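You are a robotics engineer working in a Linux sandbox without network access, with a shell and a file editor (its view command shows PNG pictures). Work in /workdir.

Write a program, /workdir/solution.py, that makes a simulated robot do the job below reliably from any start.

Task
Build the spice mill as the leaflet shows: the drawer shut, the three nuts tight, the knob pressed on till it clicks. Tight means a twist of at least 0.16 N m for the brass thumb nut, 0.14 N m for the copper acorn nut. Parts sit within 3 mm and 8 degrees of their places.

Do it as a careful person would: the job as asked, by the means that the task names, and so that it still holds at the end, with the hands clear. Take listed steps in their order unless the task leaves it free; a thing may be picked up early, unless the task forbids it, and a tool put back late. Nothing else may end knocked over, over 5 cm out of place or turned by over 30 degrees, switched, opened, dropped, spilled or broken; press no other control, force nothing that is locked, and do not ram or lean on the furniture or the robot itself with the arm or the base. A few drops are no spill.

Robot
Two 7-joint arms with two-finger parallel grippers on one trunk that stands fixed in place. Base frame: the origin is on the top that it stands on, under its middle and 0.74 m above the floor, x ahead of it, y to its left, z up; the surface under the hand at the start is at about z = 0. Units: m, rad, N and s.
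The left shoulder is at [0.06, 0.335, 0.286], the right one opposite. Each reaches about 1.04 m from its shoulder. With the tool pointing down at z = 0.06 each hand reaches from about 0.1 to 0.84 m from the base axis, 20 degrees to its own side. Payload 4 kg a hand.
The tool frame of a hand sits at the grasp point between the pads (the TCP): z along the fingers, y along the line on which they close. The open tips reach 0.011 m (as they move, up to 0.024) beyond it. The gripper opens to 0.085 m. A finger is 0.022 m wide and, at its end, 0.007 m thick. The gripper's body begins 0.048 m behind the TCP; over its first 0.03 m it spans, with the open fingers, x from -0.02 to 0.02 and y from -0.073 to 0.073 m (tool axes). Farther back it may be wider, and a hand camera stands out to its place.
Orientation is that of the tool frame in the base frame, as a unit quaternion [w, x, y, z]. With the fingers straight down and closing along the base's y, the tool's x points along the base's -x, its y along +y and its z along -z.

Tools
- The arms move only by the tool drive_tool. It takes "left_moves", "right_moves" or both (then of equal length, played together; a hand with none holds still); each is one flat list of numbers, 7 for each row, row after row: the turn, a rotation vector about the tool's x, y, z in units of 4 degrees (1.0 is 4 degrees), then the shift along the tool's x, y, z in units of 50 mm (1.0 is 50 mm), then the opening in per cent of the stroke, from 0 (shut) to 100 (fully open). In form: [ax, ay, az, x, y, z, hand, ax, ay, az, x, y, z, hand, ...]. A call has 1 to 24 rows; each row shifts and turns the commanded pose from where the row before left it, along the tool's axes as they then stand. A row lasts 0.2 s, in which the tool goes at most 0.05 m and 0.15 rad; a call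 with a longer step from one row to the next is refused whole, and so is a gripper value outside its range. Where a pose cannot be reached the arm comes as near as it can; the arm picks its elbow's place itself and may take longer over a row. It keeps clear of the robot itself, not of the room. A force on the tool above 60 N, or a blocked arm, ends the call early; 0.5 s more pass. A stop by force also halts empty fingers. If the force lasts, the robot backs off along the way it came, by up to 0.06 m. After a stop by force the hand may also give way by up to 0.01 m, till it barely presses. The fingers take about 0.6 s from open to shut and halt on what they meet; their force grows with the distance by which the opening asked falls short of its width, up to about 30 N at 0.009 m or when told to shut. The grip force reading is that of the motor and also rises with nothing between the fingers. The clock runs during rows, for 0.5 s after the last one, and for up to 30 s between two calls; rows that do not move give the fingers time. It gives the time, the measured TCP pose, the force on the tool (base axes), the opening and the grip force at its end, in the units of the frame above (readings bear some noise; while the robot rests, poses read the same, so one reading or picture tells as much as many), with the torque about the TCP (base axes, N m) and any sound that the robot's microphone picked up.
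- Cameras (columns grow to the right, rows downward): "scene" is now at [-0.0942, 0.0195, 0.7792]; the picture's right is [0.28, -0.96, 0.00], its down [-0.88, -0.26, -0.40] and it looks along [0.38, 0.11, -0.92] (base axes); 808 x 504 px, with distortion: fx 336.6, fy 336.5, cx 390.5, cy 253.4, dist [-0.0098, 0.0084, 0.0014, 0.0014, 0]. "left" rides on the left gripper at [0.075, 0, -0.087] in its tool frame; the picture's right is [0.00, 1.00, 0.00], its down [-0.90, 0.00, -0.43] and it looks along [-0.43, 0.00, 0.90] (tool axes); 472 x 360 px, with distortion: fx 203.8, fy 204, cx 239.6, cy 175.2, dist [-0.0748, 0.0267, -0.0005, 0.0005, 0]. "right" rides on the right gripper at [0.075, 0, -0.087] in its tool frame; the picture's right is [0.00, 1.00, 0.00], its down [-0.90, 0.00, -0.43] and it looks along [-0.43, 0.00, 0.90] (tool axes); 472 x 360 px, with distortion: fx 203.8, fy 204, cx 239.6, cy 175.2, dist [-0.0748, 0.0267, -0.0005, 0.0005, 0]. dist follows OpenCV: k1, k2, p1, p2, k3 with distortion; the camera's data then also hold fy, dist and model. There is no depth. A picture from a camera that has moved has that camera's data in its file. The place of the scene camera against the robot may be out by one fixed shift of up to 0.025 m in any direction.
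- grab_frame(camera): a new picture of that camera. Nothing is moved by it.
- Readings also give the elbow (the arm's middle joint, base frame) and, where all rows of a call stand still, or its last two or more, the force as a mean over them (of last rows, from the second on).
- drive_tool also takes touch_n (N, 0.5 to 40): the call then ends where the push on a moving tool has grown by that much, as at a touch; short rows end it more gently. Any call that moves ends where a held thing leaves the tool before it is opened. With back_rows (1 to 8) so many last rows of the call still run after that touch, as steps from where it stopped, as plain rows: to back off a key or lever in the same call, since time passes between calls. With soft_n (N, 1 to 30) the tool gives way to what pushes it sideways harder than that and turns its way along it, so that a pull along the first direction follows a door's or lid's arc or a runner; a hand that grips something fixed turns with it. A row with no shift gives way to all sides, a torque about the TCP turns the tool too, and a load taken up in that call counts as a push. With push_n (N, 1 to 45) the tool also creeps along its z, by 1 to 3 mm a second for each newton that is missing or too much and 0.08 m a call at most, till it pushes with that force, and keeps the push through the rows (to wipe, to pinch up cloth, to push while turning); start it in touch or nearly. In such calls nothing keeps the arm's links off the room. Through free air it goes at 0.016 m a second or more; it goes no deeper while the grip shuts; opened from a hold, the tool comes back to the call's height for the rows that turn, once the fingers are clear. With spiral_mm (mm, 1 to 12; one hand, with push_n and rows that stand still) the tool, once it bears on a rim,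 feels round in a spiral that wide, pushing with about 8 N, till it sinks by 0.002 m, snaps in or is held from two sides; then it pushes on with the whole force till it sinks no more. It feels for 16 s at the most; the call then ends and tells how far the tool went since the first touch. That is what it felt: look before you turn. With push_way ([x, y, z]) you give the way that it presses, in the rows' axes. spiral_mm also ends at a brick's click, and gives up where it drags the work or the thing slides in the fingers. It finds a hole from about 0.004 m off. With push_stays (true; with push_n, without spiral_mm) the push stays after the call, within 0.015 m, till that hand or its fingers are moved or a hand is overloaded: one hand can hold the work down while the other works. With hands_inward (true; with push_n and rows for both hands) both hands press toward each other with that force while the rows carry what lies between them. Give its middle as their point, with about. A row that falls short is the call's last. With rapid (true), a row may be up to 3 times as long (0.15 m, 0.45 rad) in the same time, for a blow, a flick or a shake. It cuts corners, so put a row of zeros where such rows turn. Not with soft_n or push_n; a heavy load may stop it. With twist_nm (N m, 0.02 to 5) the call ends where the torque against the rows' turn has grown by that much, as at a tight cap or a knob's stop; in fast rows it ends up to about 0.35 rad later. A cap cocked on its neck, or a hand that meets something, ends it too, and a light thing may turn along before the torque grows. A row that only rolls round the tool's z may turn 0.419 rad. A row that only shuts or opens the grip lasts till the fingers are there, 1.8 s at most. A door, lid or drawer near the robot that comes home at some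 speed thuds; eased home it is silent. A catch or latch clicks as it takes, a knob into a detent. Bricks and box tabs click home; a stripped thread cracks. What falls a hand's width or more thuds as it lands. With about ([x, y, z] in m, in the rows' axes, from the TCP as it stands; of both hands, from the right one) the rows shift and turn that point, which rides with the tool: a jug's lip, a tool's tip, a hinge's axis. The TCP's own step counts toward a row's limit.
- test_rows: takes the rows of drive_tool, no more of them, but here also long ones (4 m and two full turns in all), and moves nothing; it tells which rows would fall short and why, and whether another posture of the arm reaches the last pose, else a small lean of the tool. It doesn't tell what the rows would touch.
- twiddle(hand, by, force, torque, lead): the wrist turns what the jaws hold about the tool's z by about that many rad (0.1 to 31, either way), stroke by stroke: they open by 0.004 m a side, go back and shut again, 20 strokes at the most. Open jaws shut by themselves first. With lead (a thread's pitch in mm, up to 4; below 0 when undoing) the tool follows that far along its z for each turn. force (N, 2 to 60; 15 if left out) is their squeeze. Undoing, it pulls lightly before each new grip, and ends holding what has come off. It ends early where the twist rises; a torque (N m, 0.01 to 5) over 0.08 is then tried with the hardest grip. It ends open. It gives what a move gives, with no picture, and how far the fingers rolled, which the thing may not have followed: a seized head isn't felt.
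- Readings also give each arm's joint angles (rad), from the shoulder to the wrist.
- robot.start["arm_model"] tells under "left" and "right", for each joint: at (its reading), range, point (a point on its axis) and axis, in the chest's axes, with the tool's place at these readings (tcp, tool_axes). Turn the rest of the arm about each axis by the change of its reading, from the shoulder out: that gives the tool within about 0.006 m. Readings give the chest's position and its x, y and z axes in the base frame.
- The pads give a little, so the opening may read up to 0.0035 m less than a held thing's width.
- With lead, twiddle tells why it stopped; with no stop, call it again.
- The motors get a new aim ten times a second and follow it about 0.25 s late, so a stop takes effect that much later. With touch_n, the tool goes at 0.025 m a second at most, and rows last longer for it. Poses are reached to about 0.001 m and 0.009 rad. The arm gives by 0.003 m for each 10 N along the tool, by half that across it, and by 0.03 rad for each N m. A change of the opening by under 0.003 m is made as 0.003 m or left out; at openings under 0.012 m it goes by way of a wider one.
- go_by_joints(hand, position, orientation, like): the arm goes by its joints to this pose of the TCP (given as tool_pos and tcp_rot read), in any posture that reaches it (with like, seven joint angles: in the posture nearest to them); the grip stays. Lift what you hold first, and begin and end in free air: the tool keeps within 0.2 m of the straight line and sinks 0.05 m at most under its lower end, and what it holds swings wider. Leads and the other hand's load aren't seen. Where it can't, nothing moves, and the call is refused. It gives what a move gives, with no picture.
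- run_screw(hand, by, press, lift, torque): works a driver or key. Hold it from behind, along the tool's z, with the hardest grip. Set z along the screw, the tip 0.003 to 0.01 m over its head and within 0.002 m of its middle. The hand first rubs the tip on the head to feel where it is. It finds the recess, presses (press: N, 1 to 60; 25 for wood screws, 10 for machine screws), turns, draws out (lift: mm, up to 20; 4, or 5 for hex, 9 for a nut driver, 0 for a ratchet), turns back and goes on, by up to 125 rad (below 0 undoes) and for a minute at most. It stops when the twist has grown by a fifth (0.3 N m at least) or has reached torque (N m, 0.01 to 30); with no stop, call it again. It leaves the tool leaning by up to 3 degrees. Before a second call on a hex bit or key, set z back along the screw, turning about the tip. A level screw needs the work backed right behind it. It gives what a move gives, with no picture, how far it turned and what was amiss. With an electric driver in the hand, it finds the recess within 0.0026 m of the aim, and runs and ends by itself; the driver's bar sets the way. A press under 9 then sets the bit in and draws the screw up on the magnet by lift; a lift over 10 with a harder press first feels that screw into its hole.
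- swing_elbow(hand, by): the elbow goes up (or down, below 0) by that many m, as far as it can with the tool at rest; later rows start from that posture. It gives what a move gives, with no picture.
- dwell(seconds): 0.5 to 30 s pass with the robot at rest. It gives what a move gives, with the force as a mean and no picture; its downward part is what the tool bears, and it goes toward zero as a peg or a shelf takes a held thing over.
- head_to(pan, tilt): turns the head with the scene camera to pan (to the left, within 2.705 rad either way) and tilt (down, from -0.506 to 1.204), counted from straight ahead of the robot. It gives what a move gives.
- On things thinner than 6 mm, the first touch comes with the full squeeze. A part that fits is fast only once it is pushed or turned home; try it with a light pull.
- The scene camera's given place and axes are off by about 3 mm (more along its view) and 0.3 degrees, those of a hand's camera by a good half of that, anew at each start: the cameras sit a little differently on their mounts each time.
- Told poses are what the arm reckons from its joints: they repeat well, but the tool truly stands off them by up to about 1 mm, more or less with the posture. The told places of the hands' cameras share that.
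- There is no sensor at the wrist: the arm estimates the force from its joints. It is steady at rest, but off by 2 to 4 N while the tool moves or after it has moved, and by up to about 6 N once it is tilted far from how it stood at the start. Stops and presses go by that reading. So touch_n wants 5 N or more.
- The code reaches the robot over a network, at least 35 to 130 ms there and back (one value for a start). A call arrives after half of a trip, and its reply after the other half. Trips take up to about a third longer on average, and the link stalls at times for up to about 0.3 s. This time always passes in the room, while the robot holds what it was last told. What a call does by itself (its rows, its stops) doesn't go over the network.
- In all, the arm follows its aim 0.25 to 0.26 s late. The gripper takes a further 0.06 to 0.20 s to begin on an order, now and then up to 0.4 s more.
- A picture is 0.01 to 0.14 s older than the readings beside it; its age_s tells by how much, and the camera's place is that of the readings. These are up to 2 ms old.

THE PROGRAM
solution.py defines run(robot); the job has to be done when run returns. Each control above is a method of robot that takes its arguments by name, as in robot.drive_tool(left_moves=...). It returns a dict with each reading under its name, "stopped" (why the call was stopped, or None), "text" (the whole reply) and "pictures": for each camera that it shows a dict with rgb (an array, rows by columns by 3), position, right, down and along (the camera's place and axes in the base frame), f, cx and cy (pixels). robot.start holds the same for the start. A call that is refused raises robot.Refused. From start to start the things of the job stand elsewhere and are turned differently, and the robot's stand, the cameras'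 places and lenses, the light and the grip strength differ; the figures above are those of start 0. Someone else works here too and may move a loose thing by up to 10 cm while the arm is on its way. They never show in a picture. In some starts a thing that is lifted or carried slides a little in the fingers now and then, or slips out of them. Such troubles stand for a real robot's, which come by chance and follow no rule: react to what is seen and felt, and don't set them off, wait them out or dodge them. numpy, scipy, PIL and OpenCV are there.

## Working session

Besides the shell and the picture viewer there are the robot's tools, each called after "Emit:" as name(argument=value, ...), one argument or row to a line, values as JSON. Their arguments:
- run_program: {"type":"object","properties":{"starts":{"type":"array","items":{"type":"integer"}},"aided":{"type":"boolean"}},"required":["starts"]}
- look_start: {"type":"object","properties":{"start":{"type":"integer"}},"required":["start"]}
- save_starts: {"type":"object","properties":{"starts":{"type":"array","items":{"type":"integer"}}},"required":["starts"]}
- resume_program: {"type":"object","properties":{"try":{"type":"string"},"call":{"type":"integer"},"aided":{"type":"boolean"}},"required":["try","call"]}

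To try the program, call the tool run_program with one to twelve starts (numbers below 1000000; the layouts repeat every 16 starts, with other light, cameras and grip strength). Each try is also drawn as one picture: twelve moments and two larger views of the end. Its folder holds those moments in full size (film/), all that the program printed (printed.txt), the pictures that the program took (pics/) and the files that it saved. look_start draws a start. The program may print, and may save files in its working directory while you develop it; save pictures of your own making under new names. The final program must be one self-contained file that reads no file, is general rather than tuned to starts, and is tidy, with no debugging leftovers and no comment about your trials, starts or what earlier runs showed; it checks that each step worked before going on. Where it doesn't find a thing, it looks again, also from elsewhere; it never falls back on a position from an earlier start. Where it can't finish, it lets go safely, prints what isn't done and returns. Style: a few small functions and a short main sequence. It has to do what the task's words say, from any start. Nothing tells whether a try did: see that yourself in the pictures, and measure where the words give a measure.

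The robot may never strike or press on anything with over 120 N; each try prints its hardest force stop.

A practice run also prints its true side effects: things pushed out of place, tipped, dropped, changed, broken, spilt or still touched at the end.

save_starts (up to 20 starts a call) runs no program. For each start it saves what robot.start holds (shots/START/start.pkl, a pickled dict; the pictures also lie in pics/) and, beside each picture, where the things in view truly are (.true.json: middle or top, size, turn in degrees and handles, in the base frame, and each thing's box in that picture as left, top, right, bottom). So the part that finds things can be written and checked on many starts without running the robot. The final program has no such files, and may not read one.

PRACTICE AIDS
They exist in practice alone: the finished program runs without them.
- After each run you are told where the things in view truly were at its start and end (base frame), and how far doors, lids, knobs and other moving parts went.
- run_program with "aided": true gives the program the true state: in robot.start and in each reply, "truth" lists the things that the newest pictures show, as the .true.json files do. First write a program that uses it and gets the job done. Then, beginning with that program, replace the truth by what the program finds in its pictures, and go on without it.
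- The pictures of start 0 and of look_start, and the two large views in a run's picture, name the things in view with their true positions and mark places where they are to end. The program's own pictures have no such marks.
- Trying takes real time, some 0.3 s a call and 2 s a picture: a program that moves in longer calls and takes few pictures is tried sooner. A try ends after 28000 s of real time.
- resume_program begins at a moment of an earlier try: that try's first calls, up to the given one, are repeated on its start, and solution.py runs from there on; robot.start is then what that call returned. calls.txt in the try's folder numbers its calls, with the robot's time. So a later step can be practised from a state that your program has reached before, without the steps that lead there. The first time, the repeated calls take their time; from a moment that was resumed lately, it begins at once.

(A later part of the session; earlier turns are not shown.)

Emit:
run_program(
  starts=[34,36,37,41,42,44,46,47,51,56,35,40],
  aided=true,
)

```text
start 34: the program ran to its end; ended at 1729 s after 880 calls; force stops 0; side effects: none; picture: runs/032_start34/film.png
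truly, at the start (base frame, m): wooden mill box middle [0.446, 0.103, 0.064], turned -94.0 degrees; small wooden drawer middle [0.386, 0.381, 0.02], turned 112.0 degrees; steel burr spindle middle [0.169, 0.135, 0.01], turned 23.0 degrees; iron burr ring middle [0.199, 0.265, 0.011], turned -99.0 degrees; brass hopper middle [0.22, 0.441, 0.019], turned -170.0 degrees; brass bridge bar middle [0.319, -0.087, 0.022], turned -95.0 degrees; copper pillar middle [0.232, 0.194, 0.02], turned 163.0 degrees; copper pillar middle [0.192, 0.136, 0.02], turned 149.0 degrees; steel crank middle [0.351, -0.24, 0.012], turned 55.0 degrees; brass thumb nut middle [0.274, -0.005, 0.008], turned -79.0 degrees; brass thumb nut middle [0.146, -0.164, 0.008], turned -64.0 degrees; copper acorn nut middle [0.188, -0.057, 0.012], turned -136.0 degrees; black crank knob middle [0.231, -0.233, 0.016], turned -148.0 degrees; wooden parts board middle [0.366, -0.104, 0.011], turned -95.0 degrees; leaflet middle [0.627, 0.101, 0.133], turned -95.0 degrees
truly, at the end (base frame, m): wooden mill box middle [0.44, 0.06, 0.064], turned -106.0 degrees; small wooden drawer middle [0.423, 0.065, 0.028], turned -106.0 degrees; steel burr spindle middle [0.44, 0.06, 0.102], turned 67.0 degrees; iron burr ring middle [0.441, 0.06, 0.071], turned 28.0 degrees; brass hopper middle [0.441, 0.06, 0.094], turned 73.0 degrees; brass bridge bar middle [0.441, 0.06, 0.117], turned -106.0 degrees; copper pillar middle [0.426, 0.012, 0.092], turned 166.0 degrees; copper pillar middle [0.453, 0.108, 0.092], turned 150.0 degrees; steel crank middle [0.429, 0.024, 0.154], turned -107.0 degrees; brass thumb nut middle [0.427, 0.012, 0.128], turned 48.0 degrees; brass thumb nut middle [0.454, 0.108, 0.128],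 turned 40.0 degrees; copper acorn nut middle [0.44, 0.059, 0.164], turned -138.0 degrees; black crank knob middle [0.419, -0.01, 0.167], turned -128.0 degrees

start 36: the program ran to its end; ended at 411 s after 239 calls; force stops 0; side effects: ml spindle is still touched; picture: runs/032_start36/film.png
truly, at the start (base frame, m): wooden mill box middle [0.213, -0.017, 0.064], turned -168.0 degrees; small wooden drawer middle [0.371, 0.27, 0.02], turned -76.0 degrees; steel burr spindle middle [0.297, 0.019, 0.047], turned -127.0 degrees; iron burr ring middle [0.167, 0.311, 0.011], turned 100.0 degrees; brass hopper middle [0.394, 0.437, 0.019], turned -4.0 degrees; brass bridge bar middle [0.36, -0.202, 0.022], turned -92.0 degrees; copper pillar middle [0.474, 0.183, 0.02], turned -101.0 degrees; copper pillar middle [0.247, 0.117, 0.02], turned 68.0 degrees; steel crank middle [0.489, -0.01, 0.012], turned 41.0 degrees; brass thumb nut middle [0.263, -0.289, 0.008], turned 109.0 degrees; brass thumb nut middle [0.348, 0.139, 0.008], turned -51.0 degrees; copper acorn nut middle [0.384, 0.024, 0.012], turned -102.0 degrees; black crank knob middle [0.189, -0.21, 0.016], turned -10.0 degrees; leaflet middle [0.662, 0.064, 0.133], turned -97.0 degrees; wooden parts board middle [0.408, -0.216, 0.011], turned -92.0 degrees
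truly, at the end (base frame, m): wooden mill box middle [0.319, -0.001, 0.064], turned 135.0 degrees; small wooden drawer middle [0.332, 0.012, 0.028], turned 135.0 degrees; steel burr spindle middle [0.319, -0.002, 0.144], turned 101.0 degrees; iron burr ring middle [0.167, 0.311, 0.011], turned 100.0 degrees; brass hopper middle [0.394, 0.437, 0.019], turned -4.0 degrees; brass bridge bar middle [0.36, -0.202, 0.022], turned -92.0 degrees; copper pillar middle [0.474, 0.183, 0.02], turned -101.0 degrees; copper pillar middle [0.247, 0.117, 0.02], turned 68.0 degrees; steel crank middle [0.489, -0.01, 0.012], turned 41.0 degrees; brass thumb nut middle [0.263, -0.289, 0.008], turned 109.0 degrees; brass thumb nut middle [0.348, 0.139, 0.008], turned -51.0 degrees; copper acorn nut middle [0.433, 0.018, 0.012], turned -116.0 degrees; wooden parts board middle [0.408, -0.216, 0.011], turned -92.0 degrees; leaflet middle [0.662, 0.064, 0.133], turned -97.0 degrees
[239] CRASH '+(f' WIDE {RT[0]:.2f}' if len(RT)>1 else ''); RT.clear(); return s
                   ~~~^^^^
ValueError: max() iterable argument is empty

start 37: the program ran to its end; ended at 2398 s after 1194 calls; force stops 0; side effects: none; picture: runs/032_start37/film.png
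truly, at the start (base frame, m): wooden mill box middle [0.413, 0.093, 0.064], turned -151.0 degrees; small wooden drawer middle [0.454, 0.39, 0.02], turned -103.0 degrees; steel burr spindle middle [0.459, -0.185, 0.01], turned -94.0 degrees; iron burr ring middle [0.524, 0.296, 0.011], turned 171.0 degrees; brass hopper middle [0.304, 0.268, 0.019], turned 123.0 degrees; brass bridge bar middle [0.35, -0.093, 0.022], turned -100.0 degrees; copper pillar middle [0.303, 0.153, 0.02], turned -127.0 degrees; copper pillar middle [0.202, 0.162, 0.02], turned -102.0 degrees; steel crank middle [0.264, -0.113, 0.012], turned 13.0 degrees; brass thumb nut middle [0.288, 0.083, 0.008], turned -122.0 degrees; brass thumb nut middle [0.17, 0.104, 0.008], turned -87.0 degrees; copper acorn nut middle [0.248, -0.267, 0.012], turned 148.0 degrees; black crank knob middle [0.573, -0.171, 0.016], turned -55.0 degrees; wooden parts board middle [0.395, -0.114, 0.011], turned -100.0 degrees; leaflet middle [0.654, 0.139, 0.133], turned -100.0 degrees
truly, at the end (base frame, m): wooden mill box middle [0.415, 0.027, 0.064], turned 165.0 degrees; small wooden drawer middle [0.42, 0.044, 0.028], turned 165.0 degrees; steel burr spindle middle [0.414, 0.027, 0.102], turned 158.0 degrees; iron burr ring middle [0.415, 0.027, 0.071], turned 172.0 degrees; brass hopper middle [0.415, 0.027, 0.094], turned 72.0 degrees; brass bridge bar middle [0.414, 0.027, 0.117], turned -15.0 degrees; copper pillar middle [0.367, 0.04, 0.092], turned 165.0 degrees; steel crank middle [0.379, 0.037, 0.153], turned 164.0 degrees; brass thumb nut middle [0.463, 0.014, 0.128], turned 96.0 degrees; brass thumb nut middle [0.366, 0.039, 0.128], turned -64.0 degrees; copper acorn nut middle [0.413, 0.027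, 0.164], turned -56.0 degrees; black crank knob middle [0.344, 0.048, 0.167], turned 47.0 degrees
[246] burr ring in: the ring slipped out of the fingers
[362] burr ring in: the ring is no longer where it was
[715] second thumb nut on: the thumb nut slipped out of the fingers

start 41: the program ran to its end; ended at 1806 s after 932 calls; force stops 0; side effects: none; picture: runs/032_start41/film.png
truly, at the start (base frame, m): wooden mill box middle [0.391, -0.123, 0.064], turned 33.0 degrees; small wooden drawer middle [0.163, -0.07, 0.02], turned 30.0 degrees; steel burr spindle middle [0.538, -0.366, 0.014], turned -23.0 degrees; iron burr ring middle [0.17, 0.079, 0.011], turned 129.0 degrees; brass hopper middle [0.401, 0.188, 0.019], turned -80.0 degrees; brass bridge bar middle [0.416, -0.288, 0.022], turned -75.0 degrees; copper pillar middle [0.216, 0.296, 0.02], turned 161.0 degrees; copper pillar middle [0.523, -0.148, 0.02], turned 104.0 degrees; steel crank middle [0.446, -0.497, 0.012], turned 34.0 degrees; brass thumb nut middle [0.398, 0.031, 0.008], turned 68.0 degrees; brass thumb nut middle [0.253, -0.039, 0.008], turned 74.0 degrees; copper acorn nut middle [0.304, -0.249, 0.012], turned -165.0 degrees; black crank knob middle [0.635, -0.357, 0.016], turned 89.0 degrees; wooden parts board middle [0.466, -0.288, 0.011], turned -75.0 degrees; leaflet middle [0.663, -0.013, 0.133], turned -76.0 degrees
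truly, at the end (base frame, m): wooden mill box middle [0.397, 0.033, 0.064], turned 27.0 degrees; small wooden drawer middle [0.405, 0.018, 0.028], turned 27.0 degrees; steel burr spindle middle [0.396, 0.034, 0.102], turned -159.0 degrees; iron burr ring middle [0.397, 0.034, 0.071], turned 80.0 degrees; brass hopper middle [0.397, 0.034, 0.094], turned -125.0 degrees; brass bridge bar middle [0.396, 0.034, 0.117], turned 27.0 degrees; copper pillar middle [0.441, 0.057, 0.092], turned 117.0 degrees; copper pillar middle [0.352, 0.011, 0.092], turned 105.0 degrees; steel crank middle [0.429, 0.051, 0.154], turned 27.0 degrees; brass thumb nut middle [0.352, 0.011, 0.128], turned 125.0 degrees; brass thumb nut middle [0.441, 0.057, 0.128], turned 165.0 degrees; copper acorn nut middle [0.397, 0.035, 0.164], turned 172.0 degrees; black crank knob middle [0.462, 0.067, 0.167], turned 160.0 degrees
[652] acorn nut on: the acorn nut is no longer where it was

start 42: the program ran to its end; ended at 1760 s after 874 calls; force stops 0; side effects: none; picture: runs/032_start42/film.png
truly, at the start (base frame, m): wooden mill box middle [0.328, -0.093, 0.064], turned -175.0 degrees; small wooden drawer middle [0.146, -0.105, 0.02], turned -94.0 degrees; steel burr spindle middle [0.505, -0.503, 0.01], turned -141.0 degrees; iron burr ring middle [0.369, 0.202, 0.011], turned -170.0 degrees; brass hopper middle [0.383, 0.062, 0.019], turned -126.0 degrees; brass bridge bar middle [0.386, -0.338, 0.022], turned -82.0 degrees; copper pillar middle [0.464, -0.055, 0.02], turned -176.0 degrees; copper pillar middle [0.202, 0.095, 0.02], turned -53.0 degrees; steel crank middle [0.487, -0.119, 0.012], turned 160.0 degrees; brass thumb nut middle [0.287, -0.208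, 0.008], turned -37.0 degrees; brass thumb nut middle [0.218, -0.5, 0.008], turned 165.0 degrees; copper acorn nut middle [0.474, -0.203, 0.012], turned 60.0 degrees; black crank knob middle [0.222, -0.295, 0.016], turned 36.0 degrees; wooden parts board middle [0.436, -0.343, 0.011], turned -81.0 degrees; leaflet middle [0.65, -0.042, 0.133], turned -88.0 degrees
truly, at the end (base frame, m): wooden mill box middle [0.323, -0.09, 0.064], turned -177.0 degrees; small wooden drawer middle [0.322, -0.073, 0.028], turned -177.0 degrees; steel burr spindle middle [0.323, -0.091, 0.103], turned -92.0 degrees; iron burr ring middle [0.324, -0.091, 0.071], turned -162.0 degrees; brass hopper middle [0.324, -0.092, 0.094], turned -124.0 degrees; brass bridge bar middle [0.323, -0.091, 0.117], turned 4.0 degrees; copper pillar middle [0.373, -0.088, 0.092], turned 153.0 degrees; copper pillar middle [0.274, -0.094, 0.092], turned -116.0 degrees; steel crank middle [0.285, -0.094, 0.153], turned -175.0 degrees; brass thumb nut middle [0.273, -0.094, 0.128], turned 33.0 degrees; brass thumb nut middle [0.373, -0.088, 0.128], turned -53.0 degrees; copper acorn nut middle [0.321, -0.091, 0.164], turned 124.0 degrees; black crank knob middle [0.249, -0.097, 0.166], turned 37.0 degrees

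start 44: the program ran to its end; ended at 2161 s after 1113 calls; force stops 0; side effects: none; picture: runs/032_start44/film.png
truly, at the start (base frame, m): wooden mill box middle [0.419, 0.24, 0.064], turned -1.0 degrees; small wooden drawer middle [0.186, 0.292, 0.02], turned -102.0 degrees; steel burr spindle middle [0.436, 0.129, 0.01], turned -24.0 degrees; iron burr ring middle [0.412, 0.43, 0.011], turned 156.0 degrees; brass hopper middle [0.551, 0.521, 0.019], turned 165.0 degrees; brass bridge bar middle [0.359, -0.071, 0.022], turned -60.0 degrees; copper pillar middle [0.362, 0.331, 0.02], turned -140.0 degrees; copper pillar middle [0.219, 0.509, 0.02], turned -62.0 degrees; steel crank middle [0.249, -0.004, 0.012], turned 116.0 degrees; brass thumb nut middle [0.379, -0.305, 0.008], turned 81.0 degrees; brass thumb nut middle [0.368, 0.107, 0.008], turned 51.0 degrees; copper acorn nut middle [0.213, -0.146, 0.012], turned 21.0 degrees; black crank knob middle [0.317, -0.227, 0.016], turned -63.0 degrees; wooden parts board middle [0.407, -0.057, 0.011], turned -60.0 degrees; leaflet middle [0.66, 0.093, 0.133], turned -91.0 degrees
truly, at the end (base frame, m): wooden mill box middle [0.396, 0.118, 0.064], turned -166.0 degrees; small wooden drawer middle [0.393, 0.135, 0.028], turned -166.0 degrees; iron burr ring middle [0.397, 0.117, 0.071], turned 127.0 degrees; brass hopper middle [0.397, 0.118, 0.094], turned 106.0 degrees; brass bridge bar middle [0.396, 0.117, 0.117], turned 14.0 degrees; copper pillar middle [0.445, 0.129, 0.092], turned 148.0 degrees; copper pillar middle [0.348, 0.106, 0.092], turned 87.0 degrees; steel crank middle [0.36, 0.108, 0.154], turned -165.0 degrees; brass thumb nut middle [0.445, 0.13, 0.128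], turned -128.0 degrees; brass thumb nut middle [0.348, 0.106, 0.128], turned 109.0 degrees; copper acorn nut middle [0.395, 0.117, 0.164], turned 152.0 degrees; black crank knob middle [0.325, 0.098, 0.167], turned 45.0 degrees
[144] box stood ready: the box slipped out of the fingers
[639] second thumb nut on: the thumb nut is no longer where it was

start 46: the program ran to its end; ended at 2971 s after 1666 calls; force stops 0; side effects: none; picture: runs/032_start46/film.png
truly, at the start (base frame, m): wooden mill box middle [0.298, -0.014, 0.064], turned -104.0 degrees; small wooden drawer middle [0.144, -0.06, 0.02], turned -116.0 degrees; steel burr spindle middle [0.374, -0.014, 0.049], turned -171.0 degrees; iron burr ring middle [0.358, 0.344, 0.011], turned 30.0 degrees; brass hopper middle [0.14, 0.125, 0.019], turned -82.0 degrees; brass bridge bar middle [0.178, -0.264, 0.022], turned -100.0 degrees; copper pillar middle [0.373, 0.144, 0.02], turned 150.0 degrees; copper pillar middle [0.32, -0.135, 0.02], turned 106.0 degrees; steel crank middle [0.239, -0.143, 0.012], turned -75.0 degrees; brass thumb nut middle [0.406, -0.352, 0.008], turned -137.0 degrees; brass thumb nut middle [0.281, 0.092, 0.008], turned -153.0 degrees; copper acorn nut middle [0.309, -0.408, 0.012], turned 167.0 degrees; black crank knob middle [0.503, -0.324, 0.016], turned -18.0 degrees; leaflet middle [0.605, -0.08, 0.133], turned -101.0 degrees; wooden parts board middle [0.223, -0.285, 0.011], turned -100.0 degrees
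truly, at the end (base frame, m): wooden mill box middle [0.389, -0.01, 0.064], turned -108.0 degrees; small wooden drawer middle [0.373, -0.004, 0.028], turned -108.0 degrees; steel burr spindle middle [0.39, -0.01, 0.102], turned 158.0 degrees; iron burr ring middle [0.389, -0.01, 0.071], turned -62.0 degrees; brass hopper middle [0.389, -0.01, 0.094], turned -99.0 degrees; brass bridge bar middle [0.39, -0.01, 0.117], turned 72.0 degrees; copper pillar middle [0.375, -0.057, 0.092], turned 86.0 degrees; copper pillar middle [0.406, 0.037, 0.092], turned -139.0 degrees; steel crank middle [0.379, -0.045, 0.154], turned -107.0 degrees; brass thumb nut middle [0.405, 0.037, 0.128], turned -33.0 degrees; brass thumb nut middle [0.374, -0.058, 0.128], turned -109.0 degrees; copper acorn nut middle [0.39, -0.01, 0.164], turned 52.0 degrees; black crank knob middle [0.369, -0.079, 0.167], turned 114.0 degrees
[457] burr ring in: the ring lies askew
[818] burr ring in: the ring did not go on

start 47: the program ran to its end; ended at 2751 s after 1395 calls; force stops 0; side effects: none; picture: runs/032_start47/film.png
truly, at the start (base frame, m): wooden mill box middle [0.618, -0.014, 0.064], turned -174.0 degrees; small wooden drawer middle [0.725, 0.139, 0.02], turned -87.0 degrees; steel burr spindle middle [0.197, -0.087, 0.01], turned 47.0 degrees; iron burr ring middle [0.691, 0.271, 0.011], turned 65.0 degrees; brass hopper middle [0.836, 0.198, 0.019], turned -69.0 degrees; brass bridge bar middle [0.315, -0.003, 0.022], turned -168.0 degrees; copper pillar middle [0.514, -0.103, 0.02], turned -135.0 degrees; steel crank middle [0.415, 0.098, 0.012], turned 99.0 degrees; brass thumb nut middle [0.466, -0.084, 0.008], turned -41.0 degrees; brass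 thumb nut middle [0.619, 0.111, 0.008], turned 106.0 degrees; copper acorn nut middle [0.474, 0.045, 0.012], turned -144.0 degrees; black crank knob middle [0.329, -0.227, 0.016], turned -102.0 degrees; leaflet middle [0.596, -0.28, 0.133], turned -173.0 degrees; wooden parts board middle [0.313, -0.052, 0.011], turned -168.0 degrees
truly, at the end (base frame, m): wooden mill box middle [0.32, 0.112, 0.064], turned -165.0 degrees; small wooden drawer middle [0.315, 0.129, 0.028], turned -165.0 degrees; iron burr ring middle [0.319, 0.111, 0.071], turned -16.0 degrees; brass hopper middle [0.319, 0.111, 0.094], turned -62.0 degrees; brass bridge bar middle [0.321, 0.111, 0.117], turned -165.0 degrees; copper pillar middle [0.272, 0.098, 0.092], turned 18.0 degrees; steel crank middle [0.285, 0.103, 0.154], turned -167.0 degrees; brass thumb nut middle [0.368, 0.124, 0.128], turned 166.0 degrees; copper acorn nut middle [0.32, 0.111, 0.164], turned 15.0 degrees; black crank knob middle [0.25, 0.094, 0.167], turned 27.0 degrees
[245] spindle in: the right arm was held up on its way
[342] spindle in: the right arm was held up on its way
[439] spindle in: the right arm was held up on its way
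[765] first thumb nut on: the thumb nut is no longer where it was

start 51: the program ran to its end; ended at 2354 s after 1224 calls; force stops 0; side effects: none; picture: runs/032_start51/film.png
truly, at the start (base frame, m): wooden mill box middle [0.433, 0.034, 0.064], turned -177.0 degrees; small wooden drawer middle [0.261, 0.149, 0.02], turned -154.0 degrees; steel burr spindle middle [0.198, -0.02, 0.01], turned 43.0 degrees; iron burr ring middle [0.226, 0.022, 0.011], turned 74.0 degrees; brass hopper middle [0.24, 0.328, 0.019], turned -145.0 degrees; brass bridge bar middle [0.4, -0.144, 0.022], turned -82.0 degrees; copper pillar middle [0.368, 0.323, 0.02], turned 118.0 degrees; copper pillar middle [0.452, 0.279, 0.02], turned -104.0 degrees; steel crank middle [0.414, 0.13, 0.012], turned -168.0 degrees; brass thumb nut middle [0.267, -0.33, 0.008], turned -175.0 degrees; brass thumb nut middle [0.216, -0.231, 0.008], turned -13.0 degrees; copper acorn nut middle [0.463, -0.366, 0.012], turned -33.0 degrees; black crank knob middle [0.117, -0.25, 0.016], turned 83.0 degrees; leaflet middle [0.623, 0.029, 0.133], turned -79.0 degrees; wooden parts board middle [0.449, -0.149, 0.011], turned -82.0 degrees
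truly, at the end (base frame, m): wooden mill box middle [0.32, -0.022, 0.064], turned -150.0 degrees; small wooden drawer middle [0.311, -0.007, 0.028], turned -150.0 degrees; steel burr spindle middle [0.32, -0.022, 0.102], turned 25.0 degrees; iron burr ring middle [0.32, -0.022, 0.071], turned -85.0 degrees; brass hopper middle [0.321, -0.022, 0.094], turned 161.0 degrees; brass bridge bar middle [0.321, -0.022, 0.117], turned 30.0 degrees; copper pillar middle [0.277, -0.047, 0.092], turned -1.0 degrees; copper pillar middle [0.363, 0.003, 0.092], turned -120.0 degrees; steel crank middle [0.289, -0.041, 0.154], turned -149.0 degrees; brass thumb nut middle [0.277, -0.047, 0.128], turned -108.0 degrees; brass thumb nut middle [0.364, 0.003, 0.128], turned 88.0 degrees; copper acorn nut middle [0.32, -0.023, 0.164], turned 154.0 degrees; black crank knob middle [0.258, -0.06, 0.167], turned -2.0 degrees
[194] box stood ready: the box slipped out of the fingers
[545] bridge on: the bridge slipped out of the fingers
[609] bridge on: the bridge slipped out of the fingers

start 56: the program ran to its end; ended at 584 s after 285 calls; force stops 0; side effects: ml spindle is still touched; picture: runs/032_start56/film.png
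truly, at the start (base frame, m): wooden mill box middle [0.193, 0.281, 0.064], turned -172.0 degrees; small wooden drawer middle [0.253, 0.461, 0.02], turned 135.0 degrees; steel burr spindle middle [0.218, 0.141, 0.01], turned 34.0 degrees; iron burr ring middle [0.403, 0.481, 0.011], turned -63.0 degrees; brass hopper middle [0.212, 0.668, 0.019], turned -60.0 degrees; brass bridge bar middle [0.337, 0.041, 0.022], turned -84.0 degrees; copper pillar middle [0.359, 0.566, 0.02], turned -166.0 degrees; copper pillar middle [0.422, 0.235, 0.02], turned -144.0 degrees; steel crank middle [0.247, 0.165, 0.012], turned 142.0 degrees; brass thumb nut middle [0.34, 0.268, 0.008], turned 174.0 degrees; brass thumb nut middle [0.388, 0.306, 0.008], turned 133.0 degrees; copper acorn nut middle [0.187, 0.012, 0.012], turned -75.0 degrees; black crank knob middle [0.083, 0.181, 0.016], turned -41.0 degrees; wooden parts board middle [0.386, 0.034, 0.011], turned -84.0 degrees; leaflet middle [0.589, 0.33, 0.133], turned -82.0 degrees
truly, at the end (base frame, m): wooden mill box middle [0.46, -0.118, 0.064], turned 15.0 degrees; small wooden drawer middle [0.465, -0.135, 0.028], turned 15.0 degrees; steel burr spindle middle [0.461, -0.118, 0.145], turned 55.0 degrees; iron burr ring middle [0.403, 0.481, 0.011], turned -63.0 degrees; brass hopper middle [0.212, 0.668, 0.019], turned -60.0 degrees; brass bridge bar middle [0.337, 0.041, 0.022], turned -84.0 degrees; copper pillar middle [0.359, 0.566, 0.02], turned -166.0 degrees; copper pillar middle [0.422, 0.235, 0.02], turned -144.0 degrees; steel crank middle [0.247, 0.165, 0.012], turned 142.0 degrees; brass thumb nut middle [0.34, 0.268, 0.008], turned 174.0 degrees; brass thumb nut middle [0.388, 0.306, 0.008], turned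 133.0 degrees; copper acorn nut middle [0.187, 0.012, 0.012], turned -75.0 degrees; black crank knob middle [0.083, 0.181, 0.016], turned -41.0 degrees; wooden parts board middle [0.386, 0.034, 0.011], turned -84.0 degrees
[160] drawer in and shut: the drawer is no longer where it was
[285] CRASH '+(f' WIDE {RT[0]:.2f}' if len(RT)>1 else ''); RT.clear(); return s
                   ~~~^^^^
ValueError: max() iterable argument is empty

start 35: the program ran to its end; ended at 2071 s after 1066 calls; force stops 0; side effects: none; picture: runs/032_start35/film.png
truly, at the start (base frame, m): wooden mill box middle [0.433, 0.034, 0.064], turned -177.0 degrees; small wooden drawer middle [0.261, 0.149, 0.02], turned -154.0 degrees; steel burr spindle middle [0.198, -0.02, 0.01], turned 43.0 degrees; iron burr ring middle [0.226, 0.022, 0.011], turned 74.0 degrees; brass hopper middle [0.24, 0.328, 0.019], turned -145.0 degrees; brass bridge bar middle [0.4, -0.144, 0.022], turned -82.0 degrees; copper pillar middle [0.368, 0.323, 0.02], turned 118.0 degrees; copper pillar middle [0.452, 0.279, 0.02], turned -104.0 degrees; steel crank middle [0.414, 0.13, 0.012], turned -168.0 degrees; brass thumb nut middle [0.267, -0.33, 0.008], turned -175.0 degrees; brass thumb nut middle [0.216, -0.231, 0.008], turned -13.0 degrees; copper acorn nut middle [0.463, -0.366, 0.012], turned -33.0 degrees; black crank knob middle [0.117, -0.25, 0.016], turned 83.0 degrees; wooden parts board middle [0.449, -0.149, 0.011], turned -82.0 degrees; leaflet middle [0.623, 0.029, 0.133], turned -79.0 degrees
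truly, at the end (base frame, m): wooden mill box middle [0.318, -0.02, 0.064], turned -152.0 degrees; small wooden drawer middle [0.31, -0.004, 0.028], turned -152.0 degrees; steel burr spindle middle [0.318, -0.02, 0.102], turned 21.0 degrees; iron burr ring middle [0.319, -0.02, 0.071], turned 119.0 degrees; brass hopper middle [0.318, -0.02, 0.094], turned -170.0 degrees; brass bridge bar middle [0.319, -0.02, 0.117], turned -153.0 degrees; copper pillar middle [0.274, -0.044, 0.092], turned -16.0 degrees; copper pillar middle [0.362, 0.003, 0.092], turned -135.0 degrees; steel crank middle [0.286, -0.037, 0.154], turned -153.0 degrees; brass thumb nut middle [0.274, -0.044, 0.128], turned -94.0 degrees; brass thumb nut middle [0.362, 0.003, 0.128], turned 83.0 degrees; copper acorn nut middle [0.318, -0.021, 0.164], turned 75.0 degrees; black crank knob middle [0.254, -0.054, 0.167], turned -5.0 degrees

start 40: the program ran to its end; ended at 437 s after 216 calls; force stops 0; side effects: ml spindle is still touched; picture: runs/032_start40/film.png
truly, at the start (base frame, m): wooden mill box middle [0.193, 0.281, 0.064], turned -172.0 degrees; small wooden drawer middle [0.253, 0.461, 0.02], turned 135.0 degrees; steel burr spindle middle [0.218, 0.141, 0.01], turned 34.0 degrees; iron burr ring middle [0.403, 0.481, 0.011], turned -63.0 degrees; brass hopper middle [0.212, 0.668, 0.019], turned -60.0 degrees; brass bridge bar middle [0.337, 0.041, 0.022], turned -84.0 degrees; copper pillar middle [0.359, 0.566, 0.02], turned -166.0 degrees; copper pillar middle [0.422, 0.235, 0.02], turned -144.0 degrees; steel crank middle [0.247, 0.165, 0.012], turned 142.0 degrees; brass thumb nut middle [0.34, 0.268, 0.008], turned 174.0 degrees; brass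 thumb nut middle [0.388, 0.306, 0.008], turned 133.0 degrees; copper acorn nut middle [0.187, 0.012, 0.012], turned -75.0 degrees; black crank knob middle [0.083, 0.181, 0.016], turned -41.0 degrees; wooden parts board middle [0.386, 0.034, 0.011], turned -84.0 degrees; leaflet middle [0.589, 0.33, 0.133], turned -82.0 degrees
truly, at the end (base frame, m): wooden mill box middle [0.459, -0.119, 0.064], turned 15.0 degrees; small wooden drawer middle [0.464, -0.136, 0.028], turned 15.0 degrees; steel burr spindle middle [0.458, -0.117, 0.144], turned -154.0 degrees; iron burr ring middle [0.403, 0.481, 0.011], turned -63.0 degrees; brass bridge bar middle [0.337, 0.041, 0.022], turned -84.0 degrees; copper pillar middle [0.359, 0.566, 0.02], turned -166.0 degrees; copper pillar middle [0.422, 0.235, 0.02], turned -144.0 degrees; steel crank middle [0.247, 0.165, 0.012], turned 142.0 degrees; brass thumb nut middle [0.34, 0.268, 0.008], turned 174.0 degrees; brass thumb nut middle [0.388, 0.306, 0.008], turned 133.0 degrees; copper acorn nut middle [0.187, 0.012, 0.012], turned -75.0 degrees; black crank knob middle [0.083, 0.181, 0.016], turned -41.0 degrees; wooden parts board middle [0.386, 0.034, 0.011], turned -84.0 degrees
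[216] CRASH '+(f' WIDE {RT[0]:.2f}' if len(RT)>1 else ''); RT.clear(); return s
                   ~~~^^^^
ValueError: max() iterable argument is empty
```

```bash
cd /workdir && ls && cat harness.py && cat build.sh && wc -l src/*.py
```

```text
build.sh
crops.pkl
crops.py
devlib.py
dv.py
e1.py
e10.py
e11.py
e2.py
e3.py
e4.py
e5.py
e6.py
e7.py
e8.py
e9.py
ed.py
harness.py
kin.pkl
lastpics.py
lg.sh
m1.py
m2.py
m3.py
m4.py
mk.sh
mock.py
o1.txt
o2.txt
p1.py
p2.py
p3.py
p4.py
pics
r1.txt
r2.txt
refine.py
refine.txt
rs.py
runs
shots
side.py
solution.py
sp.py
src
src_c3
src_c5
src_c6
st.py
start0
t1.py
t10.py
t11.py
t12.py
t13.py
t2.py
t20.py
t21.py
t3.py
t4.py
t5.py
t6.py
t7.py
t8.py
t9.py
tab.py
v
vw.py
why.sh
x1.py
x2.py


import pickle, time, builtins, traceback, sys
np.set_printoptions(precision=4, suppress=True, linewidth=170)
NAMES={'wooden mill box':'box','small wooden drawer':'drawer','steel burr spindle':'spindle','iron burr ring':'ring','brass hopper':'hopper','brass bridge bar':'bridge','copper pillar':'pillar','steel crank':'crank','brass thumb nut':'thumb nut','copper acorn nut':'acorn nut','black crank knob':'knob','wooden parts board':'board','leaflet':'leaflet'}
SPY=None
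def log(*a):
    with open('log.txt','a') as f: builtins.print(f'[{SPY.n} {SPY.last["time"]:.0f}s p{len(SPY.pics)-1}]',*a,file=f)
def print(*a):
    log('PRINT',*a); builtins.print(f'[{SPY.n}]',*[str(x)[:150] for x in a])
class Spy:
    def __init__(s,robot):
        s.r=robot; s.start=robot.start; s.Refused=robot.Refused; s.last=robot.start; s.pics=[]; s.n=0; s.drift=0; s.bench=None; s.marks={}
    def __getattr__(s,name):
        def f(**k):
            s.n+=1
            r=getattr(s.r,name)(**k)
            if name=='grab_frame':
                p=dict(r['pictures'][k['camera']]); p.update(cam=k['camera'],n=s.n,truth=r.get('truth'),read={a:b for a,b in s.last.items() if a not in('pictures','text','truth','arm_model')},
                    why=[x.name for x in traceback.extract_stack()][-6:-2],things=[(t.kind,t.pose.copy(),t in s.bench.mill) for t in s.bench.things],
                    loads={h.side:(h.load.kind,h.grip.copy()) for h in s.bench.hands if h.load})
                s.pics.append(p)
            elif name!='test_rows':
                s.last=r; h=k.get('hand') or ('left' if 'left_moves' in k else 'right')
                if r['stopped'] or name=='twiddle' or 'push_n' in k: log('  ',name,h,{a:b for a,b in k.items() if a in('push_n','spiral_mm','touch_n')},r[h+'_tool_pos'],r[h+'_ft_force'],r[h+'_opening'],str(r['stopped'])[:100],r.get('fingers rolled',''),r.get('strokes',''),r[h+'_joint angles'][6] if name=='twiddle' else '',r.get(f'the {h} tool went since the first touch',''))
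                if name=='twiddle' and 'truth' in r:
                    s.n+=1; T=s.r.grab_frame(camera=h)['truth']; N=[x for x in T if 'nut' in x['name']]
                    if N: x=min(N,key=lambda x:norm(np.subtract(x['centre'],r[h+'_tool_pos']))); log('   true nut',x['yaw'],x['centre'][2],[(y['name'][-5:],y['yaw']) for y in T if y['name'][-3:] in('box','ank')],r[h+'_torque'][2])
                for l in r['text'].split('\n'):
                    if 'heard' in l: log('  ',l)
                q=r[h+'_joint angles']
                if name=='swing_elbow' or abs(q[6])>3.03 or abs(q[5])>2.03: log('   joints',name,h,q)
                if abs(q[2])>max(0.8,s.drift+0.2) and s.n>6: s.drift=abs(q[2]); log('   drift',h,q)
            return r
        return f
def versus(t):
    T=[x for x in (SPY.pics[-1]['truth'] or []) if NAMES.get(x['name'])==t.kind] if SPY.pics else []
    if not T: return ''
    x=min(T,key=lambda x:norm(t.middle-x['centre']))
    return f"err {(1000*(t.middle-x['centre'])).round(1)}"+('' if t.shape.round else f" yaw {(heading(t.pose)-x['yaw']+90)%360-90:.1f}")+(f" tilt {tilt(t.pose):.1f}/{x['tilt']}" if x['tilt'] or tilt(t.pose)>1 else '')
_align=align
def align(things,views,*a,**k):
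    c,r=_align(things,views,*a,**k); who=[x.name for x in traceback.extract_stack()[-4:-1] if x.name!='fit'][-1]
    if who not in('rate','camera_mount','find_leaflet','<listcomp>','<lambda>','fit_mill','see_crank','see_drawer','find_on_mill'):
        t=Thing(things[0].kind,c@things[0].pose)
        log('  ',who,t.kind,f'{r:.2f} moved',(1000*(t.middle-things[0].middle)).round(1),f'{np.degrees(norm(rotvec(c))):.1f}',versus(t))
    return c,r
def wrap(cls,name,show):
    f=getattr(cls,name)
    def g(self,*a,**k):
        r=f(self,*a,**k); log(' ',name,*show(self,r,*a)); return r
    setattr(cls,name,g)
wrap(Bench,'pick',lambda b,h,t,c,tools:(t.kind,h.side,f'cost {c.min():.1f} tilt {180-tilt(h.pose):.0f} w {h.opening} F {h.reading[h.side+"_grasp_force"]}',place(h.pose)))
wrap(Bench,'lower',lambda b,r,h,g:(f'left {1000*r:.1f} tilt {180-tilt(h.pose):.0f}',))
wrap(Bench,'put_down',lambda b,r,h,s:(place(s),))
wrap(Bench,'survey',lambda b,r:(len(b.loose)+len(b.mill),))
wrap(Bench,'inspect',lambda b,r,t:(t.kind,f'tilt {tilt(t.pose):.0f}',versus(t)))
_fm=Bench.fit_mill; RT=[]
def fm(*a): r=_fm(*a); RT.append(r[0]); return r
Bench.fit_mill=fm
def rt(): s=f'{max(RT):.2f}'+(f' WIDE {RT[0]:.2f}' if len(RT)>1 else ''); RT.clear(); return s
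wrap(Bench,'see_mill',lambda b,r,v:(rt(),versus(b.mill[0])))
wrap(Bench,'find_on_mill',lambda b,r,s:(r.kind,(1000*(r.middle-s.middle)).round(1),versus(r)))
class G: see_crank=see_crank; see_drawer=see_drawer
wrap(G,'see_crank',lambda b,r,v:(round(r,1),versus(b.the('crank')))); see_crank=G.see_crank
wrap(G,'see_drawer',lambda b,r,v:(round(1000*r,1),versus(b.the('drawer')))); see_drawer=G.see_drawer
_init=Bench.__init__
def init(self,robot): _init(self,robot); SPY.bench=self
Bench.__init__=init
_attempt=attempt
STEPS[1]=(STEPS[1][0],Bench.survey)
def attempt(bench,name,*a):
    log('STEP',name); SPY.marks[name]=(SPY.n,[(t.kind,t.pose.tolist(),g) for g in('fixed','loose','mill','reserved') for t in getattr(bench,g)],[(h.parked,h.home,h.asked) for h in bench.hands])
    return _attempt(bench,name,*a)
_run=run
def run(robot):
    global SPY
    SPY=Spy(robot)
    try: _run(SPY)
    except Exception: log(traceback.format_exc()); print('CRASH',traceback.format_exc()[-140:])
    finally:
        log('END cpu',time.process_time())
        pickle.dump(dict(start=SPY.start,pics=SPY.pics,marks=SPY.marks,mounts={h.side:h.mount for h in SPY.bench.hands}),open('log.pkl','wb'))
#!/bin/sh
# build.sh            -> final program ; build.sh x.py -> with the harness and x.py
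cd /workdir
if [ -z "$1" ]; then cat src/*.py > solution.py; else cat src/*.py harness.py "$@" > solution.py; fi
wc -l solution.py
  104 src/a_geom.py
  125 src/b_shapes.py
  131 src/c_sight.py
  115 src/d_find.py
  277 src/e_arms.py
  307 src/f_bench.py
  468 src/g_job.py
 1527 total
```

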